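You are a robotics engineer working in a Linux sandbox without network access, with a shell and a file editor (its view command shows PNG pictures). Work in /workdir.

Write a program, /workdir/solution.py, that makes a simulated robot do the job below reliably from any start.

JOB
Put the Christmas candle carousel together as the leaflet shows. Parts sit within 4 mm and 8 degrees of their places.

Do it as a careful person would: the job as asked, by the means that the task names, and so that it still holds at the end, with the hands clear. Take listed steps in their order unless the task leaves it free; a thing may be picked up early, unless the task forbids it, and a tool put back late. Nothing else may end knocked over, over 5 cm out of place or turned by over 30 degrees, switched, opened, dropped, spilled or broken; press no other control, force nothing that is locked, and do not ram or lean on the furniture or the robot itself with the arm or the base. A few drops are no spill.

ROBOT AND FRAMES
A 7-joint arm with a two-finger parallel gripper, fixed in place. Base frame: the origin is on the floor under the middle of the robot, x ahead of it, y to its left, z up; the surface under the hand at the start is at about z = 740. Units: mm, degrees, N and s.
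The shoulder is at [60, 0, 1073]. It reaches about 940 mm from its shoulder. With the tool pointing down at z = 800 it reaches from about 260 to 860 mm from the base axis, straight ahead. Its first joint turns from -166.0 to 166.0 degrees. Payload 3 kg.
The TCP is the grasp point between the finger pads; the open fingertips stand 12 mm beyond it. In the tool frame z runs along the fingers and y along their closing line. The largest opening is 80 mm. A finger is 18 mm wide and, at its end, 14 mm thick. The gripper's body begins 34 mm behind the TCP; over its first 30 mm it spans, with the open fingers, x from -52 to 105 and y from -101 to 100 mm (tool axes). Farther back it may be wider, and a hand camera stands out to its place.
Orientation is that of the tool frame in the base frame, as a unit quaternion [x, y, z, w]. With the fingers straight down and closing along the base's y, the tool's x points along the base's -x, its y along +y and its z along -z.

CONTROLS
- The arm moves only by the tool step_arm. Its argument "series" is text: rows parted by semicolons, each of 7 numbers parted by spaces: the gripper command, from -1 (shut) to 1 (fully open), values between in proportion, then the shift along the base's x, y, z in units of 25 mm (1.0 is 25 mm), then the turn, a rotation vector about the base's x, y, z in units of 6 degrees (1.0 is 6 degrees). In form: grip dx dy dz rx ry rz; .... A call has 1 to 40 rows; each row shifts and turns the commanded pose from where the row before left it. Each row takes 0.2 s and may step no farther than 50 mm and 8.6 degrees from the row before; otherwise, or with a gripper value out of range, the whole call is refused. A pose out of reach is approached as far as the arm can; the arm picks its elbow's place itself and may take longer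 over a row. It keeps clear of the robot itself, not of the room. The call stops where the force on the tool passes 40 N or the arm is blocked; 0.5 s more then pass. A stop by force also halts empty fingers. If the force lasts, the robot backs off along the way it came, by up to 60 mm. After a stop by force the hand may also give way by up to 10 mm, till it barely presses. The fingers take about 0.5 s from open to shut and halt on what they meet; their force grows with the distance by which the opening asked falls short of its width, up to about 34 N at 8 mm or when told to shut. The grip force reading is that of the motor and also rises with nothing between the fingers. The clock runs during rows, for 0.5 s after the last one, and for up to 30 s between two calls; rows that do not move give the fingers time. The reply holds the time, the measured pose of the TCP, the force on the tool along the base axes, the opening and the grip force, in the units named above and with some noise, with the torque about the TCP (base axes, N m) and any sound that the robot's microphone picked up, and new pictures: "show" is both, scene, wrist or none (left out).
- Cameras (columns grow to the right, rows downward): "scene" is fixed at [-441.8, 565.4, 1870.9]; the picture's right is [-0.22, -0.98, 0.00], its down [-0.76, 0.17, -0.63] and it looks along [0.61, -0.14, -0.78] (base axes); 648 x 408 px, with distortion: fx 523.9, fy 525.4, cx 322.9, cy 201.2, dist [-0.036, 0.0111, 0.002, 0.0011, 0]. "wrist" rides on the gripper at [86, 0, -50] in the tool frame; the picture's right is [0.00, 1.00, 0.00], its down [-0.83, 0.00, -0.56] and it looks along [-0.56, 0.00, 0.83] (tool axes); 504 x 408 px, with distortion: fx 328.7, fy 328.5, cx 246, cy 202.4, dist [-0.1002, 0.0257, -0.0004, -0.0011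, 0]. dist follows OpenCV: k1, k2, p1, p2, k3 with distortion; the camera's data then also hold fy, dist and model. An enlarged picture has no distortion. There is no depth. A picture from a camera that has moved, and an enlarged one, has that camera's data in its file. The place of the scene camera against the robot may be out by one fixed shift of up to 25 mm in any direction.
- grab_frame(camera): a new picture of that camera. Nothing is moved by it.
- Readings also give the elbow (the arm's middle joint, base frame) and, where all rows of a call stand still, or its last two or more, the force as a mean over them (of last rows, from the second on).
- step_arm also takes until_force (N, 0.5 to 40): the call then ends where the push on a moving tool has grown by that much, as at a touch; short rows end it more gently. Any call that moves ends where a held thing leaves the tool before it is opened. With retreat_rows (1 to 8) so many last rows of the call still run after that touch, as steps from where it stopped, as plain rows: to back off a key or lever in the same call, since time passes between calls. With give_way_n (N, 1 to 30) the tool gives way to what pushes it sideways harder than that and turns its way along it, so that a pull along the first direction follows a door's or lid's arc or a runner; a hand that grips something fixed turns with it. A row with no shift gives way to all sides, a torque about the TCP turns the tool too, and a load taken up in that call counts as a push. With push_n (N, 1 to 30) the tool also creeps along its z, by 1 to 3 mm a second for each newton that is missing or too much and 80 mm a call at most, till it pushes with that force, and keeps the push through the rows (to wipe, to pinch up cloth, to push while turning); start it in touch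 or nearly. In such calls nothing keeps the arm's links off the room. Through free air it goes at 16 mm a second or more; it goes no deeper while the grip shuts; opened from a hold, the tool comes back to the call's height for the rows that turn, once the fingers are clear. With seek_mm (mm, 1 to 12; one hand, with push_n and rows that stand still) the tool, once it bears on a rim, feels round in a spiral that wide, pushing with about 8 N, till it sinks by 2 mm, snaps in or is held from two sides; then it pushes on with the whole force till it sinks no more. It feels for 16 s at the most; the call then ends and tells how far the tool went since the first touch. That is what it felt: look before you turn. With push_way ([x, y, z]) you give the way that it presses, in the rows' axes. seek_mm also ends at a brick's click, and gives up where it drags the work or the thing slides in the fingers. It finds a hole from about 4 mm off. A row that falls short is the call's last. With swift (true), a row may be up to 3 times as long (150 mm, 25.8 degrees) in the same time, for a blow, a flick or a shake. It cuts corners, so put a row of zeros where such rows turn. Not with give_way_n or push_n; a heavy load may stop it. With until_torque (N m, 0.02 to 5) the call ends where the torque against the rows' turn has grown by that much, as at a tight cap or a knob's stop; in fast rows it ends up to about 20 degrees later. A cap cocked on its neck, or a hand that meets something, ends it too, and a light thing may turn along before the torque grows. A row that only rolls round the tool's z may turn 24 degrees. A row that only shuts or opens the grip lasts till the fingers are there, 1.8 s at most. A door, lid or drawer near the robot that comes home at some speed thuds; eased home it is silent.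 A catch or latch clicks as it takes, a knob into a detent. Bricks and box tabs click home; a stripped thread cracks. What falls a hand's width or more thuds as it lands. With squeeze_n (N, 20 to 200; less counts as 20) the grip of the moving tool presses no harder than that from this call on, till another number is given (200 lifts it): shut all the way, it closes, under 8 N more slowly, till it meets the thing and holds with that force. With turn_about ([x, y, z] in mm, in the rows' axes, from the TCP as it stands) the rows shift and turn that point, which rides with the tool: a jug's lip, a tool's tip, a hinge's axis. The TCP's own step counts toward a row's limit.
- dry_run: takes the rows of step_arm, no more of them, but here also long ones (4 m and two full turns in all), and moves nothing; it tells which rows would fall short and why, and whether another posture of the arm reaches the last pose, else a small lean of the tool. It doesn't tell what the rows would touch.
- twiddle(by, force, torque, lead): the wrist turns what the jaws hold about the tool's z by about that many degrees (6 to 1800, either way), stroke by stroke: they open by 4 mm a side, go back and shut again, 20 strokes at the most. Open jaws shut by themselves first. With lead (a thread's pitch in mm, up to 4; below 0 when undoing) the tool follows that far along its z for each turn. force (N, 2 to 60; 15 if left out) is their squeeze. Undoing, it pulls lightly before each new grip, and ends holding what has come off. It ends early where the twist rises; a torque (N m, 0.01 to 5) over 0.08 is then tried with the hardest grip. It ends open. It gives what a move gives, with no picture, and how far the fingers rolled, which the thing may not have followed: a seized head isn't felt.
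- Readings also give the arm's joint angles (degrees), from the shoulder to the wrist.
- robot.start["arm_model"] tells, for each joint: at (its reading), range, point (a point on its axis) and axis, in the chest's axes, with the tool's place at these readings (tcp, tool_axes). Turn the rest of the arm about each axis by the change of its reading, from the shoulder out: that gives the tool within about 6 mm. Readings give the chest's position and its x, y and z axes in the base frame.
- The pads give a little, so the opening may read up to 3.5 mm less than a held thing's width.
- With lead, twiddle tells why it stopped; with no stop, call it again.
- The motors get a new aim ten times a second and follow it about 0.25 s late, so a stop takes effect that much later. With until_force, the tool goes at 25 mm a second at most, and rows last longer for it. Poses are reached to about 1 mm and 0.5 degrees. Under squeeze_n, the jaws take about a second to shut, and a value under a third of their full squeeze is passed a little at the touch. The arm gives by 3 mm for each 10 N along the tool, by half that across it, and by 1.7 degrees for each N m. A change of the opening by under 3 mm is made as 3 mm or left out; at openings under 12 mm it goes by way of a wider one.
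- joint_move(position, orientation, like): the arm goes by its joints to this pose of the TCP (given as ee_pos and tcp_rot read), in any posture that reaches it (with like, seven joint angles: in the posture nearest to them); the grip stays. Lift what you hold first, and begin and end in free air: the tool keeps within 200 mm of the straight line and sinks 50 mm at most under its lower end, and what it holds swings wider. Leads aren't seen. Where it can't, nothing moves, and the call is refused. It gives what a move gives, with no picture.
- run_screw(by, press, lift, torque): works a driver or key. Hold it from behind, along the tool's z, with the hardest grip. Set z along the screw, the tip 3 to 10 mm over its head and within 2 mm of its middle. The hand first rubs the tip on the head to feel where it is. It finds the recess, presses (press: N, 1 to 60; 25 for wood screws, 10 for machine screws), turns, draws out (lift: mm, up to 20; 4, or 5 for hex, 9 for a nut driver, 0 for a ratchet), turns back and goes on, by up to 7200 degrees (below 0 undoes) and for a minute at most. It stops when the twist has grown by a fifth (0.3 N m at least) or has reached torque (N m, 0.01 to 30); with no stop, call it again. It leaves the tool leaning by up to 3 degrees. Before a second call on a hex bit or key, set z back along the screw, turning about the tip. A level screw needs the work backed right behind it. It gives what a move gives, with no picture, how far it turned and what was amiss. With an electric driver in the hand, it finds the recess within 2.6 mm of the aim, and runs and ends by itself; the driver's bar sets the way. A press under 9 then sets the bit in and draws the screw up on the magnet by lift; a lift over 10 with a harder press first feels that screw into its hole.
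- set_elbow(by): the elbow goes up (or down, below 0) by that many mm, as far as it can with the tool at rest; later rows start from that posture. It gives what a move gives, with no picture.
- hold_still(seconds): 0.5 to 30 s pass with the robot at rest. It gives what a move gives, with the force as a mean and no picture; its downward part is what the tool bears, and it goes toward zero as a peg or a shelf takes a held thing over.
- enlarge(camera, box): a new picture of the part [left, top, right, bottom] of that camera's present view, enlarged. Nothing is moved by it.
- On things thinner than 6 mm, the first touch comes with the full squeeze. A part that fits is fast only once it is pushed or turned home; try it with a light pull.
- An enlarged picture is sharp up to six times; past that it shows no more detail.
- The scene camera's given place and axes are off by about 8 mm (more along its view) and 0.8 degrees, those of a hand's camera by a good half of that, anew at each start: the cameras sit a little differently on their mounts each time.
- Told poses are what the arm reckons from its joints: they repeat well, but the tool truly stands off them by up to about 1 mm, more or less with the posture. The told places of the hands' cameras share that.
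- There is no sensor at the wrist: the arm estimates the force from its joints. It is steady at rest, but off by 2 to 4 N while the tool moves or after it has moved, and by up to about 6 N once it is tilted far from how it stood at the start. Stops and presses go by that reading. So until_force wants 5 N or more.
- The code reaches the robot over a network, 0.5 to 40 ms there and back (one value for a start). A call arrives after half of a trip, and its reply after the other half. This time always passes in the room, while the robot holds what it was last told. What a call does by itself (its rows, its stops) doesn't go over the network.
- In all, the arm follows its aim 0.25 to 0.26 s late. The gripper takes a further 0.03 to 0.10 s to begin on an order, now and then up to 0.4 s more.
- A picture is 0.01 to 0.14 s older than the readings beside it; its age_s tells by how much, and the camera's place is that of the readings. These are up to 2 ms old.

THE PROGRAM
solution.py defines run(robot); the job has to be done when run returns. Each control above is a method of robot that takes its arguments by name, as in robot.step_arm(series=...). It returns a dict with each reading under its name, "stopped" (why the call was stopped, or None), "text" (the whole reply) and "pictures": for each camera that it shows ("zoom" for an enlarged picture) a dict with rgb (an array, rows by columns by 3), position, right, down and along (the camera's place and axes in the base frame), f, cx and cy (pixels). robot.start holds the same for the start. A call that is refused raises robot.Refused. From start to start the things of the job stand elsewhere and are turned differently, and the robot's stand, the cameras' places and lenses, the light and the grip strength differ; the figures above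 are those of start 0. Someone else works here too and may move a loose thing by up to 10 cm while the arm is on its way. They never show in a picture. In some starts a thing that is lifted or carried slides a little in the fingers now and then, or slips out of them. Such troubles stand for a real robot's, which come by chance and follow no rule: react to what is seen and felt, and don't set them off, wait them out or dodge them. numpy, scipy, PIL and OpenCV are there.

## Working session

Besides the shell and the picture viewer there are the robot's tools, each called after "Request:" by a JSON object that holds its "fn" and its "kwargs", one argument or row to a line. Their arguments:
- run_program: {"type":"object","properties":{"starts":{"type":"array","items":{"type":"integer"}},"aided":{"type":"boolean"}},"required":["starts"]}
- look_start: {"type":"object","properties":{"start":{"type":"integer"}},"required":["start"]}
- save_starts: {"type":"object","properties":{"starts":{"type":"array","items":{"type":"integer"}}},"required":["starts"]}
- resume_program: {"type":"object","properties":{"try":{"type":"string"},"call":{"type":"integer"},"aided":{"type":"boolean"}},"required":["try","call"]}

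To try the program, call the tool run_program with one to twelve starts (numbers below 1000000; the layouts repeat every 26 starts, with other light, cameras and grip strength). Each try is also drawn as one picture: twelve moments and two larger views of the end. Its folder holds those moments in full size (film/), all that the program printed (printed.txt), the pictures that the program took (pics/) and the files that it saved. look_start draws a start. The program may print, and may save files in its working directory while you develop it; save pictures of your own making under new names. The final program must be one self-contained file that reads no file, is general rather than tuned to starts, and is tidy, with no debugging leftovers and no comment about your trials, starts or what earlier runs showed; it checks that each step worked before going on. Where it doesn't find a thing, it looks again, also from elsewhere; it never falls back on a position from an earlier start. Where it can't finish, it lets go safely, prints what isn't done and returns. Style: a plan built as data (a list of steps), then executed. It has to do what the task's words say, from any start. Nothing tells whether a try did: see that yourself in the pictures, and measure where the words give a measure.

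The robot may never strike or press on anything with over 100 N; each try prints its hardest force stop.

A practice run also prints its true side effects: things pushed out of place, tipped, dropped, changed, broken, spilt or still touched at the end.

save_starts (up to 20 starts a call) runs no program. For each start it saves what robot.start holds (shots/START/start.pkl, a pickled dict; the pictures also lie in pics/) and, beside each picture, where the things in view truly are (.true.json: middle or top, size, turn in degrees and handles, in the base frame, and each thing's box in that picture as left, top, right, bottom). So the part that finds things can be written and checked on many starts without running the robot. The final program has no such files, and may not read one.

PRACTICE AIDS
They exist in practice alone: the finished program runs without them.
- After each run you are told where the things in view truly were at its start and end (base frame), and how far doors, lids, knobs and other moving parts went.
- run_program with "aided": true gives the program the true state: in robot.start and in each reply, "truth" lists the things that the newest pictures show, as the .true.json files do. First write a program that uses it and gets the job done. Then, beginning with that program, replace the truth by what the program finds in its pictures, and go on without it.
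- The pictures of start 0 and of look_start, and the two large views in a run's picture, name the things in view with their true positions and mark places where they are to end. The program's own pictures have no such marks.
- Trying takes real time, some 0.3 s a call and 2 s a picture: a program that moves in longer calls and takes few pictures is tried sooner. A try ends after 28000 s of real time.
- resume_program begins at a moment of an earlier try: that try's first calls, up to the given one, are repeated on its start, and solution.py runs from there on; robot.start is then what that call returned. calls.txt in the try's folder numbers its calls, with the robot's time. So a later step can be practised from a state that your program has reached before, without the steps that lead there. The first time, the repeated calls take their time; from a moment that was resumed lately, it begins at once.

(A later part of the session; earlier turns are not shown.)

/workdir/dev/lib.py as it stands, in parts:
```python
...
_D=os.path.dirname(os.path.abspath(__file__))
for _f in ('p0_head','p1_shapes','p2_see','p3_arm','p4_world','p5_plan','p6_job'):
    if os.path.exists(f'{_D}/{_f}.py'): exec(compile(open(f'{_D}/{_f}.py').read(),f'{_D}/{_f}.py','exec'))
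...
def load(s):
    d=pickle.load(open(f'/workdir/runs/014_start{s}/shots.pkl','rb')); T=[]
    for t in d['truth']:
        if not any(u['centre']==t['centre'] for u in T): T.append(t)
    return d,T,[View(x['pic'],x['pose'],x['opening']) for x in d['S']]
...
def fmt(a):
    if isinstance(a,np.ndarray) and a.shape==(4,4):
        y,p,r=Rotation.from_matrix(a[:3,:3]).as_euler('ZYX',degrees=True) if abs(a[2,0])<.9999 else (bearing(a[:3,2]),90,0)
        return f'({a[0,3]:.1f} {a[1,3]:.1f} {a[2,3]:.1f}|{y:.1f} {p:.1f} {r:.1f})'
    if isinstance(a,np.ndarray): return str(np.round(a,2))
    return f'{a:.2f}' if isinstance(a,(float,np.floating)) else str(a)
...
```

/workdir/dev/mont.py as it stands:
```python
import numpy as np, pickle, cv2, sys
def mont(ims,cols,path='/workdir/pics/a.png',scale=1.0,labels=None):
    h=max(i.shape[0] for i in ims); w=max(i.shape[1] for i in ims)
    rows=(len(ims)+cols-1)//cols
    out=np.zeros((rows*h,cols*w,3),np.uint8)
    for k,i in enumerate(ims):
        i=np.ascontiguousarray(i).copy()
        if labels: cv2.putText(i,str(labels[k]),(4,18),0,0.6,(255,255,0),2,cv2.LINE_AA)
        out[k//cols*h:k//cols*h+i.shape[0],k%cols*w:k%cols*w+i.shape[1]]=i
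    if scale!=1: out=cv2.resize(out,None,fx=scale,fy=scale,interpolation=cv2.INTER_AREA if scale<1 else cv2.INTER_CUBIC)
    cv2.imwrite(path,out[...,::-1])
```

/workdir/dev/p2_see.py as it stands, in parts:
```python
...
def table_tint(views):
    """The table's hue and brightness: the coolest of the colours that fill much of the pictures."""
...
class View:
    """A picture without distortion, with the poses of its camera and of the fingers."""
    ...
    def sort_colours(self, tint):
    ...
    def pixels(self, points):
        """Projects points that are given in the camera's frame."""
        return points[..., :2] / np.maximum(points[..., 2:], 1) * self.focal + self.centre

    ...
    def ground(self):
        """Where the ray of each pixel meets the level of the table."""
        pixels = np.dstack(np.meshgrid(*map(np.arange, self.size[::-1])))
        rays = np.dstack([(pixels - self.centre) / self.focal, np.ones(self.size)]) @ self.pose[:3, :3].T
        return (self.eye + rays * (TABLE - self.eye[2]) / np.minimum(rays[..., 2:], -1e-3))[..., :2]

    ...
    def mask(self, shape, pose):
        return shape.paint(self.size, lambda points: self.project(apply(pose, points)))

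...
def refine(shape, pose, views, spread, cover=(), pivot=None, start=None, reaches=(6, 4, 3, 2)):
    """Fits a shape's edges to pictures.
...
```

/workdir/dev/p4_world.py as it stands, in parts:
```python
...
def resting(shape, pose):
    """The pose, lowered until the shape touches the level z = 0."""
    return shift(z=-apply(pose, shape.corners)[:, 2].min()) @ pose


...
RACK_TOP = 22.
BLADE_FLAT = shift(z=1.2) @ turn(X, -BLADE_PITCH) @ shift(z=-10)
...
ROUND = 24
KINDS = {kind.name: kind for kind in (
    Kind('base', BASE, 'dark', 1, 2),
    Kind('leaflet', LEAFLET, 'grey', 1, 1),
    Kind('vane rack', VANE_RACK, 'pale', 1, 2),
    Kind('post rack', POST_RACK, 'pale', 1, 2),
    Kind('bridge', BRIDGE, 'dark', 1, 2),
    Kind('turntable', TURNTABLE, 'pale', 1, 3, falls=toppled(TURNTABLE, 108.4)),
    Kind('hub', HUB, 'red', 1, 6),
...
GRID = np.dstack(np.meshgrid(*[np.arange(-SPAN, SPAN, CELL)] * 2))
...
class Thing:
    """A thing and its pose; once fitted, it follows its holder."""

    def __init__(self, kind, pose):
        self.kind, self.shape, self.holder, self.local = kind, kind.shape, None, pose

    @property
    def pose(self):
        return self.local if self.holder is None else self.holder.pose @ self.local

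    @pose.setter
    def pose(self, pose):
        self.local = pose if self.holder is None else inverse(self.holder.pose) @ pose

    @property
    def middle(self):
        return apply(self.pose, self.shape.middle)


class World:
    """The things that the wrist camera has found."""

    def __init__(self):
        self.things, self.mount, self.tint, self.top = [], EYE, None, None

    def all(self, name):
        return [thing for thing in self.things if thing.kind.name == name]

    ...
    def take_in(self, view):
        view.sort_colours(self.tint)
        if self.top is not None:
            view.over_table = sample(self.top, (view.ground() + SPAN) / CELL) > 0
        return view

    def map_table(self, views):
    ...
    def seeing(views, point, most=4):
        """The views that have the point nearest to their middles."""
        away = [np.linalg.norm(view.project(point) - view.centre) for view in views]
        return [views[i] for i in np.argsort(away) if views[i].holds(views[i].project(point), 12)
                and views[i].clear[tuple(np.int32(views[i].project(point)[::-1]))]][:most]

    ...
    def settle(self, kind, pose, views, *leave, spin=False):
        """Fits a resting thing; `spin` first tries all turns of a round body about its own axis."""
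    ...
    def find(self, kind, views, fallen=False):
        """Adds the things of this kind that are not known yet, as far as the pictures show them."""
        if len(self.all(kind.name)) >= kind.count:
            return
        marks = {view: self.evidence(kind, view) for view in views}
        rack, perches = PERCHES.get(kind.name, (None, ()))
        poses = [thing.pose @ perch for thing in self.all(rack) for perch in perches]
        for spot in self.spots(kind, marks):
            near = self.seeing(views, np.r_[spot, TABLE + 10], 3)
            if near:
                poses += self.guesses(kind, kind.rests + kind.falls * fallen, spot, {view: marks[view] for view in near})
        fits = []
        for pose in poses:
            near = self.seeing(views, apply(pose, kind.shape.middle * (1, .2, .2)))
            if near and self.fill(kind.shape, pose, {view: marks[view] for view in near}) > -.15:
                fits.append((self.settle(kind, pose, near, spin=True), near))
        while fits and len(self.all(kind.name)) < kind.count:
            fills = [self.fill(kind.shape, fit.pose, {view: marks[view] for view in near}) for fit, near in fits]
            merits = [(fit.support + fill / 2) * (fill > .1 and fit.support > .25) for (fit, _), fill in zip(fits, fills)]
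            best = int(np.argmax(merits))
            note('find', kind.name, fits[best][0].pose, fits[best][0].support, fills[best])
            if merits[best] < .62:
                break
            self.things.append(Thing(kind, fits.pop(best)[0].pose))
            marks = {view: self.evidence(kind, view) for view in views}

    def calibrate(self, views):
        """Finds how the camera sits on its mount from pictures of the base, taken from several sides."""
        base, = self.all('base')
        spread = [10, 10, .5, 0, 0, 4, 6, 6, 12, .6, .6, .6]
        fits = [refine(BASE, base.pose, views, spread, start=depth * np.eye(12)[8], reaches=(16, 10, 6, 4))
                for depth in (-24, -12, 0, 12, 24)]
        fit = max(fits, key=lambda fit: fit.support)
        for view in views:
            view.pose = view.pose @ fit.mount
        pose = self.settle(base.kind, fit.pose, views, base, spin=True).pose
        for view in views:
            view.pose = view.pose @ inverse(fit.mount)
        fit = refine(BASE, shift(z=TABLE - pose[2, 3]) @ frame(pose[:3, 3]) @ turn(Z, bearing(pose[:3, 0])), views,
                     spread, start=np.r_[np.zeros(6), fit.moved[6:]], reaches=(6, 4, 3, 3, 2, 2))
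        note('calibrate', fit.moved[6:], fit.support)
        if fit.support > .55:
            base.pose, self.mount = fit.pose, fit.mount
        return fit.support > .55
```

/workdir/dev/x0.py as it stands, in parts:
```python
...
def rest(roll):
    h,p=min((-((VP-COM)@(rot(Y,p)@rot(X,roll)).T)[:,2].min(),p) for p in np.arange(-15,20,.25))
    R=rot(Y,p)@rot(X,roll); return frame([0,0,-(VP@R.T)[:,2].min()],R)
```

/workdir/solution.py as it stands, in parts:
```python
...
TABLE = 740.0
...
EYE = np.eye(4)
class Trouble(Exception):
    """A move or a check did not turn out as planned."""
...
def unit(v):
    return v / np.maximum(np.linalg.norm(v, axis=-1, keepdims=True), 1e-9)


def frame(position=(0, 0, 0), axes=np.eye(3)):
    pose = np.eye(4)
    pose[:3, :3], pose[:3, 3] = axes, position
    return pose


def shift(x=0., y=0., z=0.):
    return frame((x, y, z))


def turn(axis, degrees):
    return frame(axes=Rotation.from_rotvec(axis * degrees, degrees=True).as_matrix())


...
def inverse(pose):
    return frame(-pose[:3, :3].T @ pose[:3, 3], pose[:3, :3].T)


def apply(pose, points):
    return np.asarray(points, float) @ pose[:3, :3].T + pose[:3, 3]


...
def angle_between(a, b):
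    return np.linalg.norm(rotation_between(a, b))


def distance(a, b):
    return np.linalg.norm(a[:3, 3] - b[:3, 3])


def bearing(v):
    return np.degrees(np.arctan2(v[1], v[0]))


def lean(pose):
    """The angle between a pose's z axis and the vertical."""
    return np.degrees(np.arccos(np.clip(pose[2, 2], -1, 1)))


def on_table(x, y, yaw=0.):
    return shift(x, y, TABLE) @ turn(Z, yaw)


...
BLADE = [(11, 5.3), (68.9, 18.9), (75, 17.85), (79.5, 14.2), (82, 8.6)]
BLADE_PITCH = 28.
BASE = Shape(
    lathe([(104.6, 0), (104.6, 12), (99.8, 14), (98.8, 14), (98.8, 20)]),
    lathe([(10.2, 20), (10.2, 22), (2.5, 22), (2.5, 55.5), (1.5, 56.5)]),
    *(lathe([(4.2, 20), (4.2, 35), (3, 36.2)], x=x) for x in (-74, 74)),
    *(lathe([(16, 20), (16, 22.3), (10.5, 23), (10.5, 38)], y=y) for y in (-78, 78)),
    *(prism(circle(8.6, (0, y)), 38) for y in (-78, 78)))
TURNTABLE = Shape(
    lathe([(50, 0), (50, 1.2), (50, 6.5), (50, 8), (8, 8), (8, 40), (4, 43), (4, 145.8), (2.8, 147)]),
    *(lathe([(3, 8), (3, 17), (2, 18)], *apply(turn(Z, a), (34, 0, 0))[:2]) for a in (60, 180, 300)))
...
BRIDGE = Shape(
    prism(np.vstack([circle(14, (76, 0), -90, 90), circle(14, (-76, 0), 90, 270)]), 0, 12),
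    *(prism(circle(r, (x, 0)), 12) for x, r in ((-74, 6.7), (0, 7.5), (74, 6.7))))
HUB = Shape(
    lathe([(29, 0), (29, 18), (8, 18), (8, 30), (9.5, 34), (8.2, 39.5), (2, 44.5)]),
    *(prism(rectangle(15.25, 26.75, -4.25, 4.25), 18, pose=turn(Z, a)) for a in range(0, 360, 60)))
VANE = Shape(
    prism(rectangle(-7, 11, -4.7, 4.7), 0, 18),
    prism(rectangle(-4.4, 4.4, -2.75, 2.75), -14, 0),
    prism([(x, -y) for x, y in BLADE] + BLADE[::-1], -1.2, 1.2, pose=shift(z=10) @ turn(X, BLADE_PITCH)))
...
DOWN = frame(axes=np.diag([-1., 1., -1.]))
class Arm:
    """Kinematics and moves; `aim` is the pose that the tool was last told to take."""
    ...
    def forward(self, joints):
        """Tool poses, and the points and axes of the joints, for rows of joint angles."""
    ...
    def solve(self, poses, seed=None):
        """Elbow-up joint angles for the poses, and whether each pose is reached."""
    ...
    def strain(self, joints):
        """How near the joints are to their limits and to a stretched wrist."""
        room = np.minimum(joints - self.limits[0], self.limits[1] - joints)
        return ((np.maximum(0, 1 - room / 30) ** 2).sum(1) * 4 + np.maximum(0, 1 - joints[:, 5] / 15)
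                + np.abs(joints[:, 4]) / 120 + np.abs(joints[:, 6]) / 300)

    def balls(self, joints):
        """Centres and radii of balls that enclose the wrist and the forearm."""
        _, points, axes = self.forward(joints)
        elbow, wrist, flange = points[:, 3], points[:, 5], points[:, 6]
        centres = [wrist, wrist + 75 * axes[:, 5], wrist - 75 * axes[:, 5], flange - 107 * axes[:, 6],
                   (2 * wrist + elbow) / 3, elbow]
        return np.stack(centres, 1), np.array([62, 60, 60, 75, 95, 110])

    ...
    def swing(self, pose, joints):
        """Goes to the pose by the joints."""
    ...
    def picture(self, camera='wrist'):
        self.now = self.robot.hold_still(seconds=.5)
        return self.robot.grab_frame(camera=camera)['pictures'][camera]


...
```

```bash
cd /workdir/dev; python3 - <<'E'
s=open('p4_world.py').read()
s=s.replace('''    """A thing and its pose; once fitted, it follows its holder."""''','''    """A thing and its pose; in the hand or once fitted, it follows its holder."""''')
s=s.replace('''        return apply(self.pose, self.shape.middle)

''','''        return apply(self.pose, self.shape.middle)

    @property
    def cloud(self):
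        return apply(self.pose, self.shape.cloud)

    def attach(self, holder):
        pose, self.holder = self.pose, holder
        self.pose = pose

''',1)
open('p4_world.py','w').write(s)
E
cat > p5_plan.py <<'E'
# ---------------------------------------------------------------- room to move

# Boxes that enclose the hand behind the fingers: x, y and z ranges in the tool's frame.
BODY = [(-20, 20, -101, 101, -48, -34), (-25, 25, -101, 101, -75, -48), (-31, 31, -101, 101, -112, -75),
        (-52, -18, -18, 18, -81, -44), (74, 109, -13, 13, -83, -52), (20, 80, -5, 5, -97, -68),
        (-44, 44, -44, 44, -170, -108), (-25, 25, -87, -44, -150, -112)]
WANTED_GAPS = np.array([4.] * 4 + [12.] * len(BODY))
HOVER = 70.


def hand(opening):
    side = opening / 2
    finger = [(-9, 9, side, side + 14, -7, 12), (-11, 11, side + 2, side + 25, -34, -7)]
    return np.reshape(finger + [(a, b, -d, -c, e, f) for a, b, c, d, e, f in finger] + BODY, (-1, 3, 2))


def heights(tool, boxes):
    return tool[2, 3] - TABLE + (boxes * tool[2, :3, None]).min(2).sum(1)


def above(tool, height):
    """The pose drawn back as steeply upward as the plane of the fingers allows."""
    return shift(*height * unit(Z - tool[2, 1] * tool[:3, 1])) @ tool


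class Room:
    """Things as obstacles for the hand, its load and the arm."""

    def __init__(self, arm, things):
        self.arm, self.points = arm, np.vstack([np.zeros(3)] + [thing.cloud for thing in things])
        self.tree = cKDTree(self.points)

    def hand_gaps(self, tool, boxes, within):
        points = apply(inverse(tool), self.points[((self.points - tool[:3, 3]) ** 2).sum(1) < (190 + within) ** 2])
        low, high = boxes[..., 0], boxes[..., 1]
        points = points[((points > low.min(0) - within) & (points < high.max(0) + within)).all(1), None]
        gaps = np.linalg.norm(np.maximum(np.maximum(low - points, points - high), 0), axis=2)
        return np.minimum(gaps.min(0, initial=within), heights(tool, boxes))

    def arm_gaps(self, joints):
        centres, radii = self.arm.balls(joints)
        return (np.minimum(self.tree.query(centres)[0], centres[..., 2] - TABLE) - radii).min(1)

    def gap(self, points):
        return self.tree.query(points, distance_upper_bound=100)[0].min(initial=100)

    def costs(self, tools, opening):
        """How awkward it is to come down to each pose: infinite where there is no reach or no room."""
        joints, reached = self.arm.solve(tools)
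        reached &= self.arm.solve([above(tool, HOVER) for tool in tools], joints)[1]
        costs = np.where(reached & (self.arm_gaps(joints) > 5), self.arm.strain(joints), np.inf)
        boxes = hand(opening)
        for i in np.flatnonzero(costs < np.inf):
            shares = np.ones(len(boxes))
            for height in (0, 12, 25, 45, 70, 110, 160, 220):
                shares = np.minimum(shares, self.hand_gaps(above(tools[i], height), boxes, 12) / WANTED_GAPS)
                if shares.min() < .25:
                    break
            costs[i] += (1 / shares - 1).sum() if shares.min() >= .25 else np.inf
        return costs

    def passable(self, path, opening, load):
        """Whether a path of joint angles keeps well clear; `load` holds points in the tool's frame."""
        boxes = hand(opening)
        return self.arm_gaps(path).min() > 15 and all(
            self.hand_gaps(tool, boxes, 25).min() >= 25 and self.gap(apply(tool, load)) > 25
            and apply(tool, load)[:, 2].min() > TABLE + 45 for tool in self.arm.forward(path)[0])


# ---------------------------------------------------------------- grips

# `pose` is the tool's pose in the frame of the part.
Grip = namedtuple('Grip', 'pose width opening squeeze cost')

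# Height and width of the place where each round part is held.
STEMS = {'turntable': (125, 8), 'snowman': (38, 21), 'tree': (31, 24), 'candle': (48, 14), 'post': (86, 19),
         'hub': (15, 58)}
TILTS = (0, 12, -12, 24, -24, 36, -36)


def downward(x, y, z, yaw, tilt):
    return shift(x, y, z) @ turn(Z, yaw) @ DOWN @ turn(Y, tilt)


def tip_corner(tilt):
    """How far the fingertips' lowest corner lies along x from the TCP, and how far below it."""
    x, _, z = apply(downward(0, 0, 0, 0, tilt), (-9 * np.sign(tilt), 0, 12))
    return x, -z


def fitting_grips(kind):
    """Grips from the part's top, with which it can be put in its seat."""
    if kind.shape is VANE:
        return [Grip(downward(2, 0, 10 + tip_corner(tilt)[1], yaw, tilt), 9.4, 18, 34, abs(tilt) / 6)
                for tilt in TILTS[:5] for yaw in (0, 180)]
    if kind.shape is BRIDGE:
        return [Grip(downward(34, 0, 2 + tip_corner(tilt)[1], 0, tilt), 28, 44, 34, abs(tilt) / 12)
                for tilt in TILTS[:4]]
    height, width = STEMS[kind.name]
    return [Grip(downward(0, 0, max(height, 2 + tip_corner(tilt)[1]), yaw, tilt), width, width + 15, 34, abs(tilt) / 15)
            for tilt in TILTS for yaw in range(0, 360 // kind.fold, 15)]


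def levelled(vane, x, z):
    """In a lying vane's frame: a level frame on the table, below its point (x, 0, z) and along its blade."""
    return inverse(vane.pose) @ on_table(*apply(vane.pose, (x, 0, z))[:2], bearing(vane.pose[:3, 0]))


def end_grips(vane):
    """Grips of a lying vane between the top of its block and the end of its tenon."""
    return [Grip(levelled(vane, 1, 2) @ downward(0, 0, 1.5 + tip_corner(tilt)[1], yaw, tilt), 32, 46, 20, abs(tilt) / 12)
            for tilt in TILTS for yaw in (0, 180)]


def tenon_grips(vane):
    """Grips of a lying vane by its tenon, which let the tool lean the other way than `end_grips` do."""
    return [Grip(levelled(vane, 0, z) @ turn(Z, yaw) @ downward(-tip_corner(tilt)[0], 0, 1.5 + tip_corner(tilt)[1], 0, tilt),
                 8.8, 18, 25, 2 + abs(tilt) / 12 - z / 3)
            for tilt in (*TILTS, 44, -44) for yaw in (90, -90) for z in (-7, -10, -13)]


# ---------------------------------------------------------------- choosing the next move

# A goal is a pose in which a part is let go, and the one in which it then rests; only a seat has a holder.
Goal = namedtuple('Goal', 'pose lands holder cost')
Move = namedtuple('Move', 'cost thing spin grip goals')

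BLADE_EDGE = apply(shift(z=10) @ turn(X, BLADE_PITCH), [(*corner, -1.2) for corner in BLADE[:2]])
ON_EDGE = (shift(*BLADE_EDGE[0]) @ turn(unit(BLADE_EDGE[1] - BLADE_EDGE[0]), BLADE_PITCH - 90)
           @ shift(*-BLADE_EDGE[0]))
# Places round the vane rack where a blade can lie flat on it with its block hanging over.
LEDGES = [turn(Z, side) @ shift(x, y, RACK_TOP) @ turn(Z, yaw) @ BLADE_FLAT for side in (0, 180)
          for x, y, yaw in [(-171, 0, -7)] + [(x, -41.5, yaw) for x in range(-125, 126, 25) for yaw in (83, 93)]]


def spins(kind):
    return [turn(Z, angle) for angle in np.arange(0, 360, 360 / kind.fold)]


class Planner:
    """Finds the easiest way to take a part and to put it down again."""

    def __init__(self, arm, world):
        self.arm, self.world = arm, world

    def room(self, *leave):
        return Room(self.arm, [thing for thing in self.world.things if thing not in leave])

    def seats(self, step):
        holder, = self.world.all(step.holder)
        taken = [thing.local for thing in self.world.all(step.part) if thing.holder is holder]
        return [Goal(*[holder.pose @ seat @ spin] * 2, holder, 0) for seat in step.seats
                if all(distance(seat, other) > 12 for other in taken) for spin in spins(KINDS[step.part])]

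    @staticmethod
    def goal_costs(room, goals, grip):
        return room.costs([goal.pose @ grip.pose for goal in goals], grip.width + 7) + [goal.cost for goal in goals]

    def moves(self, thing, grips, goals):
        """The best move of the thing to one of the goals, as a list that is empty if there is none."""
        if not goals:
            return []
        ways = list(product(grips, spins(thing.kind)))
        takes = np.full(len(ways), np.inf)
        here, there = self.room(), self.room(thing)
        for opening in {grip.opening for grip in grips}:
            some = [i for i, (grip, _) in enumerate(ways) if grip.opening == opening]
            takes[some] = here.costs([thing.pose @ ways[i][1] @ ways[i][0].pose for i in some], opening)
        takes = takes.reshape(len(grips), -1) + [[grip.cost] for grip in grips]
        best = Move(np.inf, *[None] * 4)
        for i in np.argsort(takes.min(1)):
            if takes[i].min() < best.cost:
                cost = takes[i].min() + self.goal_costs(there, goals, grips[i]).min()
                if cost < best.cost:
                    best = Move(cost, thing, spins(thing.kind)[takes[i].argmin()], grips[i], goals)
        return [best] if best.thing else []

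    def ledges(self, vane, seats):
        """Goals from which a vane tips onto the flat of its blade, where it can be taken for a seat."""
        room = self.room(vane)
        flats = [rack.pose @ ledge for rack in self.world.all('vane rack') for ledge in LEDGES]
        others = self.room(vane, *self.world.all('vane rack'))
        flats = [flat for flat in flats if others.gap(apply(flat, VANE.cloud)) > 12]
        if not flats:
            return []
        costs = np.min([room.costs([flat @ grip.pose for flat in flats], grip.opening) + grip.cost
                        + self.goal_costs(room, seats, grip).min() for grip in fitting_grips(vane.kind)[:6]], 0)
        return [Goal(shift(z=.7) @ flat @ ON_EDGE, flat, None, cost)
                for flat, cost in zip(flats, costs) if cost < np.inf]

    def free_spots(self, thing, rest):
        """Goals on the bare table, well within reach."""
        room, inner = self.room(thing), cv2.erode(self.world.top, np.ones((41, 41))) > 0
        spots = GRID[::8, ::8][inner[::8, ::8]]
        spots = spots[np.abs(np.linalg.norm(spots - self.arm.shoulder[:2], axis=1) - 540) < 160]
        gaps = np.minimum(cKDTree(room.points[:, :2]).query(spots)[0], 130)
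        merits = gaps - np.linalg.norm(spots - thing.middle[:2], axis=1) / 10
        goals = []
        for spot, yaw in product(spots[np.argsort(-merits)[:5]], range(0, 360, 30)):
            pose = on_table(*spot, yaw) @ shift(*-apply(rest, thing.shape.middle)[:2]) @ rest
            if room.gap(apply(pose, thing.shape.cloud)) > 20:
                goals.append(Goal(shift(z=.3) @ pose, pose, None, 0))
        return goals

    def next_move(self, step):
        """A move to a seat if there is one, or else one that makes such a move possible."""
        loose, seats = [thing for thing in self.world.all(step.part) if thing.holder is None], self.seats(step)
        upright = [thing for thing in loose if lean(thing.pose) < 40]
        on_side = [thing for thing in loose if thing.shape is VANE and thing.pose[2, 1] < -.9]

        def options():
            yield [(thing, fitting_grips(thing.kind), seats) for thing in upright]
            yield [(vane, end_grips(vane), self.ledges(vane, seats)) for vane in on_side]
            yield [(vane, end_grips(vane) + tenon_grips(vane), self.free_spots(vane, resting(VANE, frame(axes=vane.pose[:3, :3]))))
                   for vane in on_side]
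            yield [(thing, fitting_grips(thing.kind), self.free_spots(thing, EYE))
                   for thing in upright if thing.shape is not VANE]

        for choices in options():
            moves = [move for choice in choices for move in self.moves(*choice)]
            if moves:
                return min(moves, key=lambda move: move.cost)
        raise Trouble(f'no {step.part} can be taken')


E
cat > p6_job.py <<'E'
# ---------------------------------------------------------------- the job

def around(radius, height, *angles):
    return [turn(Z, angle) @ shift(radius, 0, height) for angle in angles]


# `seats` are in the holder's frame. A part goes in by `depth`; it is let go `short` of that and drops home.
Step = namedtuple('Step', 'part holder seats depth short', defaults=(.5,))
PLAN = [
    Step('turntable', 'base', [shift(z=24)], 33),
    Step('snowman', 'turntable', around(34, 8, 300), 10),
    *[Step('tree', 'turntable', around(34, 8, 60, 180), 10)] * 2,
    *[Step('candle', 'base', around(78, 23.5, 90, 270), 15)] * 2,
    *[Step('post', 'base', around(74, 21, 0, 180), 15)] * 2,
    Step('bridge', 'base', [shift(z=111)], 60),
    Step('hub', 'base', [shift(z=144.5)], 27),
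    *[Step('vane', 'hub', around(21, 18, *range(0, 360, 60)), 14, 9)] * 6]

# Views of the table: degrees off its middle, distance from the shoulder, slant and distance of the camera.
SURVEY = [(side, 480, 8, 440) for side in (45, 15, -15, -45)] + [(side, 760, 24, 460) for side in (-36, -12, 12, 36)]
# Views of the base: heading, slant and distance of the camera.
ROUND_BASE = [(0, 34, 330), (-100, 34, 330), (-100, 10, 260), (0, 10, 260), (150, 10, 260), (150, 34, 330)]
NUDGES = [shift(x, y) for x, y in ((0, 0), (0, 0), (1.5, 0), (-1.5, 0), (0, 1.5), (0, -1.5))]


class Lost(Trouble):
    """A thing is not where it was thought to be."""

    def __init__(self, thing):
        super().__init__(f'the {thing.kind.name} is not where it was')
        self.thing = thing


class Job:
    """Carries out the steps, looking before and after each move."""

    def __init__(self, robot):
        self.arm, self.world = Arm(robot), World()
        self.planner = Planner(self.arm, self.world)
        self.load = self.grip = None
        wrist = View(robot.start['pictures']['wrist'], self.arm.pose, self.arm.opening)
        self.camera = inverse(wrist.tool) @ wrist.pose
        self.heading = self.table_heading(View(robot.start['pictures']['scene'], self.arm.pose, self.arm.opening))

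    def table_heading(self, scene):
        scene.sort_colours(table_tint([scene]))
        _, labels, sizes, _ = cv2.connectedComponentsWithStats(np.uint8(scene.colours['table']))
        top = scene.ground()[labels == 1 + sizes[1:, cv2.CC_STAT_AREA].argmax()]
        return bearing(cv2.minAreaRect(np.float32(top))[0] - self.arm.shoulder[:2])

    # ---- moving

    def check_load(self):
        if self.load and self.arm.opening < self.grip.width / 2:
            thing, self.load = self.load, None
            thing.attach(None)
            raise Lost(thing)

    def line(self, tool, speed=150., **options):
        free = self.arm.line(tool, speed, **options)
        self.check_load()
        return free

    def raised(self, tool, joints, lift):
        """A reachable pose that much higher, drawn toward the shoulder if need be, with its joint angles."""
        inward = unit((self.arm.shoulder - tool[:3, 3]) * (1, 1, 0))
        poses = [shift(*lift * (Z + share * inward)) @ tool for share in (0, .2, .4, .7)]
        joints, reached = self.arm.solve(poses, joints)
        return (poses[reached.argmax()], joints[reached.argmax()]) if reached.any() else (None, None)

    def travel(self, tool):
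        """Goes to a pose on the lowest way that clears everything."""
        arm, room = self.arm, self.planner.room(self.load)
        load = apply(self.load.local, self.load.shape.cloud[::3]) if self.load else np.zeros((1, 3))
        ends = [(arm.aim, arm.joints), (tool, arm.solve([tool])[0][0])]
        lowest = [min(heights(pose, hand(arm.opening)).min(), apply(pose, load)[:, 2].min() - TABLE) for pose, _ in ends]
        for level in range(70, 400, 40):
            (first, start), (last, end) = (self.raised(*end, max(0, level - low)) for end, low in zip(ends, lowest))
            if first is not None and last is not None and room.passable(
                    np.linspace(start, end, int(np.abs(end - start).max() / 3) + 2), arm.opening, load):
                break
        else:
            raise Trouble('there is no clear way')
        arrived = distance(first, arm.aim) < 1 or self.line(first)
        for joints in np.linspace(start, end, int(np.abs(end - start)[:6].max() / 50) + 2)[1:]:
            arrived = arrived and arm.swing(arm.forward(joints[None])[0][0], joints)
            self.check_load()
        if not arrived or distance(tool, arm.aim) > 1 and not self.line(tool):
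            raise Trouble('the arm was stopped on its way')

    # ---- looking

    def look(self):
        view = View(self.arm.picture(), self.arm.pose, self.arm.opening)
        view.pose = view.pose @ self.world.mount
        self.check_load()
        return view if self.world.tint is None else self.world.take_in(view)

    def look_at(self, target, heading, slant, reach):
        """Pictures of a point, from as near the given side as the arm can get: one, or none."""
        heading += bearing(target - self.arm.shoulder)
        tools = [shift(*target) @ turn(Z, heading + aside) @ turn(Y, -slant - more)
                 @ frame((0, 0, reach), np.c_[Y, X, -Z]) @ inverse(self.camera)
                 for more in (0, 12, 24) for aside in (0, 25, -25, 60, -60)]
        joints, reached = self.arm.solve(tools)
        room = self.planner.room(self.load)
        for tool, angles in zip(np.array(tools)[reached], joints[reached]):
            if room.passable(angles[None], self.arm.opening, np.zeros((1, 3))):
                self.travel(tool)
                return [self.look()]
        return []

    def sweep(self, places):
        centre = on_table(*self.arm.shoulder[:2], self.heading)
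        return [view for side, radius, slant, reach in places
                for view in self.look_at(apply(centre @ turn(Z, side), (radius, 0, 0)), 0, slant, reach)]

    def survey(self):
        """Finds the table and the base, calibrates the camera on the base, and then finds the rest."""
        world = self.world
        self.line(shift(z=max(0, TABLE + 350 - self.arm.aim[2, 3])) @ self.arm.aim)
        for _ in range(3):
            views, world.things = self.sweep(SURVEY), []
            world.map_table(views)
            for name in ('base', 'leaflet', 'turntable'):
                world.find(KINDS[name], views)
            close = [view for base in world.all('base') for way in ROUND_BASE for view in self.look_at(base.middle, *way)]
            if close and world.calibrate(close):
                break
        else:
            raise Trouble('the base is not to be seen')
        views += close
        for view in views:
            view.pose = view.pose @ world.mount
        world.things = world.all('base')
        world.map_table(views)
        world.find_all(views)

    def search(self, point):
        """Looks round a point, and then all over the table, until nothing is missing."""
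        views, point = [], np.r_[point[:2], TABLE]
        self.arm.grip(80)
        for way in ((0, 10, 380), (120, 25, 380), (-120, 25, 380)):
            views += self.look_at(point, *way)
            if self.world.update(views):
                return
        self.world.update(views + self.sweep(SURVEY))

    def sight(self, thing, view, spread, starts=(EYE,), pivot=None):
        """Fits a thing near its known pose; tells whether the picture bears that out."""
        cover, fits = self.world.cover(thing), []
        pivot = shift(*thing.middle) if pivot is None else pivot
        for start in starts:
            pose = pivot @ start @ inverse(pivot) @ thing.pose
            fits.append(refine(thing.shape, pose, [view], spread, cover, pivot @ start, reaches=(12, 8, 5, 3, 2)))
            if fits[0].support > .62:
                break
        fit = max(fits, key=lambda fit: fit.support)
        note('  sight', thing.kind.name, fit.pose, fit.support, fit.count, len(fits), 'moved', fit.moved[:6])
        if fit.support > .4:
            thing.pose = fit.pose
        return fit.support > .4

    def sight_loose(self, thing, view):
        starts = [shift(x, y) for x, y in ((0, 0), (5, 0), (-5, 0), (0, 5), (0, -5))]
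        flat = thing.shape is VANE and lean(thing.pose) < 40
        spread = [4, 4, 1, 2, 2, 5] if flat else [4, 4, .3, .3, .3, 5 * (thing.kind.fold != ROUND or lean(thing.pose) > 40)]
        if not self.sight(thing, view, spread, starts):
            raise Lost(thing)
        if thing.shape in (TURNTABLE, HUB):
            thing.pose = self.world.settle(thing.kind, thing.pose, [view], thing, spin=True).pose

    def sight_load(self, view):
        down = self.arm.pose[:3, :3].T @ -Z
        starts = [shift(*slide * down) @ turn(Y, angle) for slide in (0, 5, 10, 16) for angle in (0, 12, -12, 24, -24)]
        return self.sight(self.load, view, [1.5, .5, 3, 2, 4, 3], starts, self.arm.pose)

    def sight_holder(self, holder, view):
        spread = [3, 3, .3, 0, 0, 2] if holder.shape is BASE else [1.5, 1.5, .5, .7, .7, 5]
        if not self.sight(holder, view, spread, [turn(Z, angle) for angle in (0, 8, -8, 16, -16)]):
            raise Lost(holder)

    # ---- handling

    def take(self, move):
        """Picks a part up; declines if it is found too far from where the move was planned for."""
        arm, thing, grip = self.arm, move.thing, move.grip
        planned = thing.pose
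        arm.grip(grip.opening)
        self.travel(above(planned @ move.spin @ grip.pose, HOVER))
        self.sight_loose(thing, self.look())
        thing.pose = min((thing.pose @ spin for spin in spins(thing.kind)),
                         key=lambda pose: angle_between(pose, planned @ move.spin))
        if distance(planned, thing.pose) > 6 or angle_between(planned @ move.spin, thing.pose) > 10:
            return False
        tool = thing.pose @ grip.pose
        if self.line(above(tool, 40)) and self.line(tool, 25, until_force=10):
            arm.grip(0, squeeze_n=grip.squeeze)
            note('  gripped', arm.opening, arm.pose)
            if abs(arm.opening - grip.width + 1) < 3.5:
                self.load, self.grip = thing, grip
                thing.attach(arm)
                self.line(above(tool, 25), 50)
                self.line(above(tool, HOVER))
                return self.sight_load(self.look()) or True
            arm.grip(grip.opening)
        self.line(above(tool, HOVER))
        raise Trouble(f'the {thing.kind.name} could not be gripped')

    def choose(self, goals):
        """The easiest goal for the part as it really lies in the hand."""
        grip = self.grip._replace(pose=inverse(self.load.local))
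        costs = self.planner.goal_costs(self.planner.room(self.load), goals, grip)
        if costs.min() == np.inf:
            raise Trouble(f'the {self.load.kind.name} sits awkwardly in the hand')
        return goals[costs.argmin()]

    def let_go(self, pose, holder=None):
        thing, self.load = self.load, None
        self.arm.grip(self.grip.width + 7)
        thing.holder = holder
        thing.pose = pose
        self.line(above(self.arm.aim, 25), 50)
        self.line(above(self.arm.aim, HOVER - 25))

    def set_down(self, goal):
        def tool(height):
            return shift(z=height) @ goal.pose @ inverse(self.load.local)

        self.travel(tool(45))
        self.sight_load(self.look())
        self.line(tool(12))
        self.line(tool(0), 15, until_force=7)
        self.let_go(goal.lands)

    def insert(self, step, goal):
        thing, holder = self.load, goal.holder
        seat = inverse(holder.pose) @ goal.pose

        def tool(height):
            return shift(z=height) @ holder.pose @ seat @ inverse(thing.local)

        def align():
            view = self.look()
            self.sight_load(view)
            self.sight_holder(holder, view)

        self.travel(tool(step.depth + 35))
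        align()
        for nudge in NUDGES:
            self.line(tool(step.depth + 10), 60)
            align()
            self.line(nudge @ tool(step.depth + 3), 60)
            self.line(nudge @ tool(step.short), 15, until_force=7)
            left = self.arm.pose[2, 3] - tool(step.short)[2, 3]
            note('  inserted', left, self.arm.now['stopped'], np.array(self.arm.now['ft_force']), self.arm.pose)
            if left < 2:
                break
        else:
            self.line(tool(step.depth + 35), 60)
            raise Trouble(f'the {step.part} does not go in')
        self.let_go(holder.pose @ min(step.seats, key=lambda other: distance(seat, other)), holder)
        return self.seated(thing, step, self.look())

    def seated(self, thing, step, view):
        """Whether the picture shows a part in its seat."""
        starts = [shift(z=height) for height in (0, 4, 8)]
        seen = self.sight(thing, view, [1.5, 1.5, 3, 2, 2, 5 * (thing.kind.fold != ROUND)], starts, shift(*thing.pose[:3, 3]))
        off = min(distance(seat, thing.local) for seat in step.seats)
        note('  seated', seen, off, lean(thing.local))
        return seen and off < 3.5 and lean(thing.local) < 7.5

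    def do(self, step):
        for _ in range(12):
            try:
                move = self.planner.next_move(step)
                note('move', step.part, move.cost, move.thing.pose, 'tool', move.thing.pose @ move.spin @ move.grip.pose)
                if self.take(move):
                    goal = self.choose(move.goals)
                    if goal.holder is None:
                        self.set_down(goal)
                    else:
                        self.insert(step, goal)
                        return
            except Lost as lost:
                note('LOST', lost)
                self.world.things.remove(lost.thing)
                self.search(lost.thing.middle)
        raise Trouble(f'the {step.part} could not be fitted')


def run(robot):
    job, left = Job(robot), list(PLAN)
    try:
        job.survey()
        while left:
            job.do(left[0])
            left.pop(0)
    except Trouble as trouble:
        print(f'Not done: {", ".join(step.part for step in left)} ({trouble})')
E
python3 - <<'E'
s=open('p4_world.py').read()
s=s.replace('''    def calibrate(self, views):''','''    def find_all(self, views):
        """Looks for all that is missing; tells whether everything is known then."""
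        for fallen, kind in product((False, True), KINDS.values()):
            self.find(kind, views, fallen)
        return len(self.things) == sum(kind.count for kind in KINDS.values())

    def update(self, views):
        """Forgets the loose things in whose places the pictures show bare table, and looks for them."""
        for thing in [thing for thing in self.things if thing.holder is None]:
            bare = [view.colours['table'][(view.mask(thing.shape, thing.pose) > 0) & view.clear]
                    for view in self.seeing(views, thing.middle)]
            if any(pixels.size > 50 and pixels.mean() > .45 for pixels in bare):
                self.things.remove(thing)
        return self.find_all(views)

    def calibrate(self, views):''')
open('p4_world.py','w').write(s)
E
cat > hook.py <<'E'
# ---- development hooks
import pickle, time, traceback
np.set_printoptions(precision=2, suppress=True, linewidth=200)
LOG = []; SHOTS = []; CTX = {}
def fmt(a):
    if isinstance(a,np.ndarray) and a.shape==(4,4):
        y,p,r=Rotation.from_matrix(a[:3,:3]).as_euler('ZYX',degrees=True) if abs(a[2,0])<.9999 else (bearing(a[:3,2]),90,0)
        return f'({a[0,3]:.1f} {a[1,3]:.1f} {a[2,3]:.1f}|{y:.1f} {p:.1f} {r:.1f})'
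    if isinstance(a,np.ndarray): return str(np.round(a,1))
    return f'{a:.2f}' if isinstance(a,(float,np.floating)) else str(a)
def note(*a): LOG.append(f"{CTX.get('calls',0):4d} "+' '.join(map(fmt,a)))
class Spy:
    def __init__(s,r): s.r=r; s.start=r.start; s.Refused=r.Refused
    def __getattr__(s,k):
        f=getattr(s.r,k)
        def g(**kw):
            CTX['calls']=CTX.get('calls',0)+1
            try: out=f(**kw)
            except s.Refused as e: note('REFUSED',k,str(e)[:200]); raise
            if out.get('stopped') and not kw.get('until_force'): note('STOP',k,out['stopped'])
            elif out.get('stopped'): note('  stop',k,out['stopped'])
            for line in out.get('text','').split('\n'):
                if 'sound' in line.lower() or 'heard' in line.lower(): note('SOUND',line[:150])
            if k=='grab_frame': CTX['truth']=out.get('truth'); CTX['pic']=out['pictures'][kw['camera']]
            return out
        return g
_look=Job.look
def look(self):
    try: return _look(self)
    finally:
        p=dict(CTX['pic']); p['rgb']=cv2.imencode('.png',p['rgb'])[1]
        th=self.world.things
        SHOTS.append(dict(call=CTX['calls'],pic=p,pose=self.arm.pose,opening=self.arm.opening,joints=self.arm.joints,mount=self.world.mount,tint=self.world.tint,truth=CTX['truth'],
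            things=[(t.kind.name,t.pose,'hand' if t.holder is self.arm else th.index(t.holder) if t.holder in th else None) for t in th]))
        note(f'  look #{len(SHOTS)-1}')
Job.look=look
_init=Job.__init__
def init(self,robot): _init(self,robot); CTX['job']=self
Job.__init__=init
_run=run
def run(robot):
    t=time.process_time(); t0=time.time()
    try: _run(Spy(robot))
    except Exception: print(traceback.format_exc()[-900:])
    note('END cpu',time.process_time()-t,'wall',time.time()-t0)
    open('log.txt','w').write('\n'.join(LOG)+'\n')
    pickle.dump(dict(shots=SHOTS,top=CTX['job'].world.top,start={k:v for k,v in robot.start.items() if k!='pictures'}),open('shots.pkl','wb'))
    print(LOG[-1],'| flags:',[l[:60] for l in LOG if l.split()[1] in ('LOST','STOP','REFUSED','TROUBLE','SOUND')][:6])
E
cat > build.py <<'E'
import sys,re
src=''.join(open(f'/workdir/dev/{f}.py').read() for f in ('p0_head','p1_shapes','p2_see','p3_arm','p4_world','p5_plan','p6_job'))
if len(sys.argv)>1: src=re.sub(r'(?m)^ *note\(.*\n','',src)
else: src+='\n\n'+open('/workdir/dev/hook.py').read()
open('/workdir/solution.py','w').write(src); compile(src,'solution.py','exec'); print(len(src.split('\n')),'lines')
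E
cat > p_test.py <<'E'
from lib import *
import json
class R:
    def __init__(s,st): s.start=st
for s in eval(sys.argv[1]):
    st=pickle.load(open(f'/workdir/shots/{s}/start.pkl','rb')); j=Job(R(st)); print(s,round(j.heading),end=' | ')
print()
for s in eval(sys.argv[2]):
    d,T,V=load(s); j=Job(R(d['start'])); W=j.world; W.map_table(V[:9])
    W.things=[Thing(KINDS[n],p) for n,p in pickle.load(open(f'w{s}.pkl','rb'))]; out=[]; t=time.time()
    for step in PLAN:
        for k in range(4):
            try: m=j.planner.next_move(step)
            except Trouble as e: out.append(f'FAIL {e}'); break
            c=j.planner.goal_costs(j.planner.room(m.thing),m.goals,m.grip); g=m.goals[c.argmin()]
            out.append(f"{step.part[:3]}{'' if g.holder else '*'} {m.cost:.1f}/{lean(m.thing.pose@m.spin@m.grip.pose@DOWN):.0f}")
            m.thing.holder=g.holder; m.thing.pose=g.lands if g.holder is None else g.holder.pose@min(step.seats,key=lambda o:distance(g.holder.pose@o,g.pose))
            if g.holder: break
    print(s,round(time.time()-t),'s:',' '.join(out))
E
python3 p_test.py "range(40)" "[0,12,3,10]" & python3 p_test.py "[]" "[5,17,22,24]"; wait
```

```text
0 43 | 1 -3 | 2 50 | 3 51 | 4 42 | 5 34 | 6 56 | 7 49 | 8 49 | 9 41 | 10 36 | 11 48 | 12 34 | 13 47 | 14 47 | 15 47 | 16 44 | 17 43 | 18 41 | 19 51 | 20 49 | 21 50 | 22 51 | 23 42 | 24 10 | 25 43 | 26 41 | 27 -1 | 28 49 | 29 44 | 30 41 | 31 37 | 32 53 | 33 49 | 34 50 | 35 42 | 36 40 | 37 49 | 38 38 | 39 45 | 
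0 56 s: tur 0.2/0 sno 1.5/12 tre 2.6/24 tre 3.4/12 can 0.1/0 can 0.4/0 pos 0.1/0 pos 0.2/0 bri 6.4/12 hub 3.3/0 van 0.3/3 van* 6.4/12 van 1.3/28 van* 7.4/12 van 1.5/28 van* 12.3/12 van* 6.1/0 van* 5.8/0 van* 5.8/0 van* 5.8/0 van* 5.8/0 van* 5.8/0 van* 5.8/0 van* 5.8/0 van* 5.8/0 van* 5.8/0 van* 5.8/0
12 77 s: tur 0.1/0 sno 1.5/12 tre 3.1/24 tre 4.2/24 can 0.1/0 can 0.3/0 pos 0.1/0 pos 0.2/0 bri 4.3/12 hub 4.6/12 van 0.2/3 van* 5.4/0 van 1.5/28 van* 5.6/0 van* 5.8/0 van* 5.8/0 van* 5.8/0 van* 5.8/0 van* 5.8/0 van* 5.8/0 van* 5.8/0 van* 5.8/0 van* 5.8/0 van* 5.8/0 van* 5.8/0 van* 5.8/0 van* 5.8/0 van* 5.8/0 van* 5.8/0
3 64 s: tur 0.1/0 sno 1.7/12 tre 2.6/24 tre 2.9/24 can 0.0/0 can 0.6/0 pos 0.1/0 pos 0.2/0 bri 4.0/12 hub 3.1/0 van* 4.5/0 van 1.0/28 van* 6.0/0 van 1.4/28 van* 7.0/0 van 2.5/28 van* 11.1/12 van* 6.1/0 van* 5.8/0 van* 5.8/0 van* 5.8/0 van* 5.8/0 van* 5.8/0 van* 5.8/0 van* 5.8/0 van* 5.8/0 van* 5.8/0 van* 5.8/0
10 61 s: tur 0.9/12 sno 1.5/12 tre 2.6/24 tre 3.3/12 can 0.1/0 can 0.3/0 pos 0.2/0 pos 0.1/0 bri 5.6/12 hub 3.6/0 van 0.3/3 van 0.7/28 van* 5.1/0 van 1.5/28 van* 5.5/0 van* 5.8/0 van* 5.8/0 van* 5.8/0 van* 5.8/0 van* 5.8/0 van* 5.8/0 van* 5.8/0 van* 5.8/0 van* 5.8/0 van* 5.8/0 van* 5.8/0

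5 121 s: tur 1.1/12 sno 2.0/12 tre 2.5/24 tre 3.2/24 can 0.1/0 can 0.3/0 pos 0.1/0 pos 0.2/0 bri 5.0/12 hub 2.8/0 van 0.3/3 van* 5.7/0 van 1.4/28 van* 5.7/0 van* 5.8/0 van* 5.8/0 van* 5.8/0 van* 5.8/0 van* 5.8/0 van* 5.8/0 van* 5.8/0 van* 5.8/0 van* 5.8/0 van* 5.8/0 van* 5.8/0 van* 5.8/0 van* 5.8/0 van* 5.8/0 van* 5.8/0
17 101 s: tur 0.2/0 sno 1.6/12 tre 2.4/24 tre 3.4/24 can 0.2/0 can 0.4/0 pos 0.1/0 pos 1.5/0 bri 6.5/12 hub 2.8/0 van* 4.9/0 van 1.0/28 van* 5.5/0 van 1.7/28 van* 5.6/0 van* 5.8/0 van* 5.8/0 van* 5.8/0 van* 5.8/0 van* 5.8/0 van* 5.8/0 van* 5.8/0 van* 5.8/0 van* 5.8/0 van* 5.8/0 van* 5.8/0 van* 5.8/0 van* 5.8/0 van* 5.8/0 van* 5.8/0
22 67 s: tur 1.0/12 sno 1.5/12 tre 2.6/24 tre 3.0/12 can 0.0/0 can 0.4/0 pos 0.1/0 pos 0.2/0 bri 5.5/12 hub 3.8/0 van* 4.2/0 van 0.5/28 van* 5.6/0 van 1.4/28 van* 6.3/0 van 2.4/28 van* 8.7/24 van* 5.9/0 van* 5.8/0 van* 5.8/0 van* 5.8/0 van* 5.8/0 van* 5.8/0 van* 5.8/0 van* 5.8/0 van* 5.8/0 van* 5.8/0 van* 5.8/0
24 78 s: tur 0.2/0 sno 1.6/12 tre 2.7/24 tre 3.0/12 can 0.0/0 can 0.7/0 pos 0.1/0 pos 0.2/0 bri 3.9/12 hub 3.2/0 van* 4.6/0 van 1.1/28 van* 5.1/0 van 1.5/28 van* 5.6/0 van 1.6/28 van* 6.5/0 van* 5.8/0 van* 5.8/0 van* 5.8/0 van* 5.8/0 van* 5.8/0 van* 5.8/0 van* 5.8/0 van* 5.8/0 van* 5.8/0 van* 5.8/0 van* 5.8/0
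```

```bash
cd /workdir/dev; python3 - <<'E'
s=open('p5_plan.py').read()
s=s.replace('''        return [Goal(*[holder.pose @ seat @ spin] * 2, holder, 0) for seat in step.seats
                if all(distance(seat, other) > 12 for other in taken) for spin in spins(KINDS[step.part])]''',
'''        return [Goal(shift(z=step.short) @ holder.pose @ seat @ spin, holder.pose @ seat, holder, 0)
                for seat in step.seats if all(distance(seat, other) > 12 for other in taken)
                for spin in spins(KINDS[step.part])]''')
open('p5_plan.py','w').write(s)
s=open('p6_job.py').read()
s=s.replace('''        seat = inverse(holder.pose) @ goal.pose

        def tool(height):
            return shift(z=height) @ holder.pose @ seat @ inverse(thing.local)
''','''        release, seat = inverse(holder.pose) @ goal.pose, inverse(holder.pose) @ goal.lands

        def tool(height):
            return shift(z=height - step.short) @ holder.pose @ release @ inverse(thing.local)
''')
s=s.replace("self.let_go(holder.pose @ min(step.seats, key=lambda other: distance(seat, other)), holder)","self.let_go(holder.pose @ seat, holder)")
open('p6_job.py','w').write(s)
s=open('p_test.py').read()
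s=s.replace("print(s,round(j.heading),end=' | ')","T=json.load(open(f'/workdir/shots/{s}/pics/000_scene.true.json'))['things']; a=np.array([bearing(np.array(t['centre'])-j.arm.shoulder) for t in T])-j.heading; print(s,round(j.heading),a.min().round(),a.max().round(),end=' | ')")
s=s.replace("g.lands if g.holder is None else g.holder.pose@min(step.seats,key=lambda o:distance(g.holder.pose@o,g.pose))","g.lands")
open('p_test.py','w').write(s)
E
python3 p_test.py "range(40)" "[0,12,3,10]" & python3 p_test.py "[]" "[5,17,22,24]"; wait
```

```text
0 43 -42.0 43.0 | 1 -3 -54.0 53.0 | 2 50 -41.0 36.0 | 3 51 -47.0 34.0 | 4 42 -49.0 42.0 | 5 34 -38.0 45.0 | 6 56 -61.0 36.0 | 7 49 -38.0 37.0 | 8 49 -39.0 39.0 | 9 41 -46.0 40.0 | 10 36 -30.0 38.0 | 11 48 -44.0 39.0 | 12 34 -38.0 38.0 | 13 47 -47.0 35.0 | 14 47 -40.0 44.0 | 15 47 -46.0 39.0 | 16 44 -41.0 35.0 | 17 43 -49.0 34.0 | 18 41 -48.0 35.0 | 19 51 -33.0 35.0 | 20 49 -48.0 36.0 | 21 50 -42.0 45.0 | 22 51 -42.0 42.0 | 23 42 -47.0 38.0 | 24 10 -51.0 37.0 | 25 43 -39.0 44.0 | 26 41 -40.0 45.0 | 27 -1 -56.0 51.0 | 28 49 -41.0 37.0 | 29 44 -40.0 41.0 | 30 41 -48.0 43.0 | 31 37 -41.0 42.0 | 32 53 -59.0 38.0 | 33 49 -39.0 37.0 | 34 50 -40.0 38.0 | 35 42 -48.0 39.0 | 36 40 -35.0 34.0 | 37 49 -45.0 38.0 | 38 38 -42.0 34.0 | 39 45 -45.0 37.0 | 
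0 29 s: tur 0.2/0 sno 1.5/12 tre 2.6/24 tre 3.4/12 can 0.1/0 can 0.4/0 pos 0.1/0 pos 0.2/0 bri 6.4/12 hub 3.3/0 van 0.3/3 van* 6.4/12 van 1.3/28 van* 7.4/12 van 1.5/28 van* 12.3/12 van* 7.9/0 van 3.2/30 FAIL no vane can be taken FAIL no vane can be taken
12 21 s: tur 0.1/0 sno 1.5/12 tre 3.1/24 tre 4.2/24 can 0.1/0 can 0.3/0 pos 0.1/0 pos 0.2/0 bri 4.3/12 hub 4.6/12 van 0.2/3 van* 5.4/0 van 1.5/28 van* 8.9/0 van 4.1/30 van* 17.8/44 van* 9.3/0 van 4.3/30 FAIL no vane can be taken FAIL no vane can be taken
3 30 s: tur 0.1/0 sno 1.7/12 tre 2.6/24 tre 2.9/12 can 0.0/0 can 0.6/0 pos 0.1/0 pos 0.2/0 bri 4.0/12 hub 3.1/0 van* 4.5/0 van 1.0/28 van* 6.0/0 van 1.4/28 van* 7.0/0 van 2.5/28 van* 11.1/12 van* 7.6/0 van 3.6/30 van* 11.5/12 van* 7.5/0 van 3.8/30 FAIL no vane can be taken
10 20 s: tur 0.9/12 sno 1.5/12 tre 2.6/24 tre 3.3/12 can 0.1/0 can 0.3/0 pos 0.2/0 pos 0.1/0 bri 5.6/12 hub 3.6/0 van 0.3/3 van 0.7/28 van* 5.1/0 van 1.5/28 van* 8.7/12 van 3.6/30 van* 9.4/12 van 3.9/30 van* 11.0/0 van* 7.9/0 van 4.0/30

5 25 s: tur 1.1/12 sno 2.0/12 tre 2.5/24 tre 3.1/12 can 0.1/0 can 0.3/0 pos 0.1/0 pos 0.2/0 bri 5.0/12 hub 2.8/0 van 0.3/3 van* 5.7/0 van 1.4/28 van* 8.0/0 van 3.7/30 van* 11.8/12 van 6.2/30 van* 14.8/12 van 8.8/30 van* 11.2/12 van* 11.9/24 van 4.4/30
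17 35 s: tur 0.2/0 sno 1.6/12 tre 2.4/24 tre 3.4/24 can 0.2/0 can 0.4/0 pos 0.1/0 pos 1.5/0 bri 6.5/12 hub 2.8/0 van* 4.9/0 van 1.0/28 van* 5.5/0 van 1.7/28 van* 8.4/12 van 3.6/31 van* 8.4/12 van 3.5/30 van* 8.8/12 van 3.6/31 van* 11.5/12 van* 7.7/0 van 4.0/31
22 30 s: tur 1.0/12 sno 1.6/12 tre 2.6/24 tre 3.0/12 can 0.0/0 can 0.4/0 pos 0.1/0 pos 0.2/0 bri 5.5/12 hub 3.8/0 van* 4.2/0 van 0.5/28 van* 5.6/0 van 1.4/28 van* 6.3/0 van 2.4/28 van* 9.5/24 van 3.2/30 van* 9.9/24 van 3.4/30 van* 11.6/0 van* 9.5/0 van 5.6/30
24 31 s: tur 0.2/0 sno 1.6/12 tre 2.7/24 tre 2.9/12 can 0.0/0 can 0.7/0 pos 0.1/0 pos 0.2/0 bri 3.9/12 hub 3.2/0 van* 4.6/0 van 1.1/28 van* 5.1/0 van 1.5/28 van* 5.6/0 van 1.6/28 van* 8.3/0 van 3.2/31 van* 9.9/12 van 3.4/31 FAIL no vane can be taken
```

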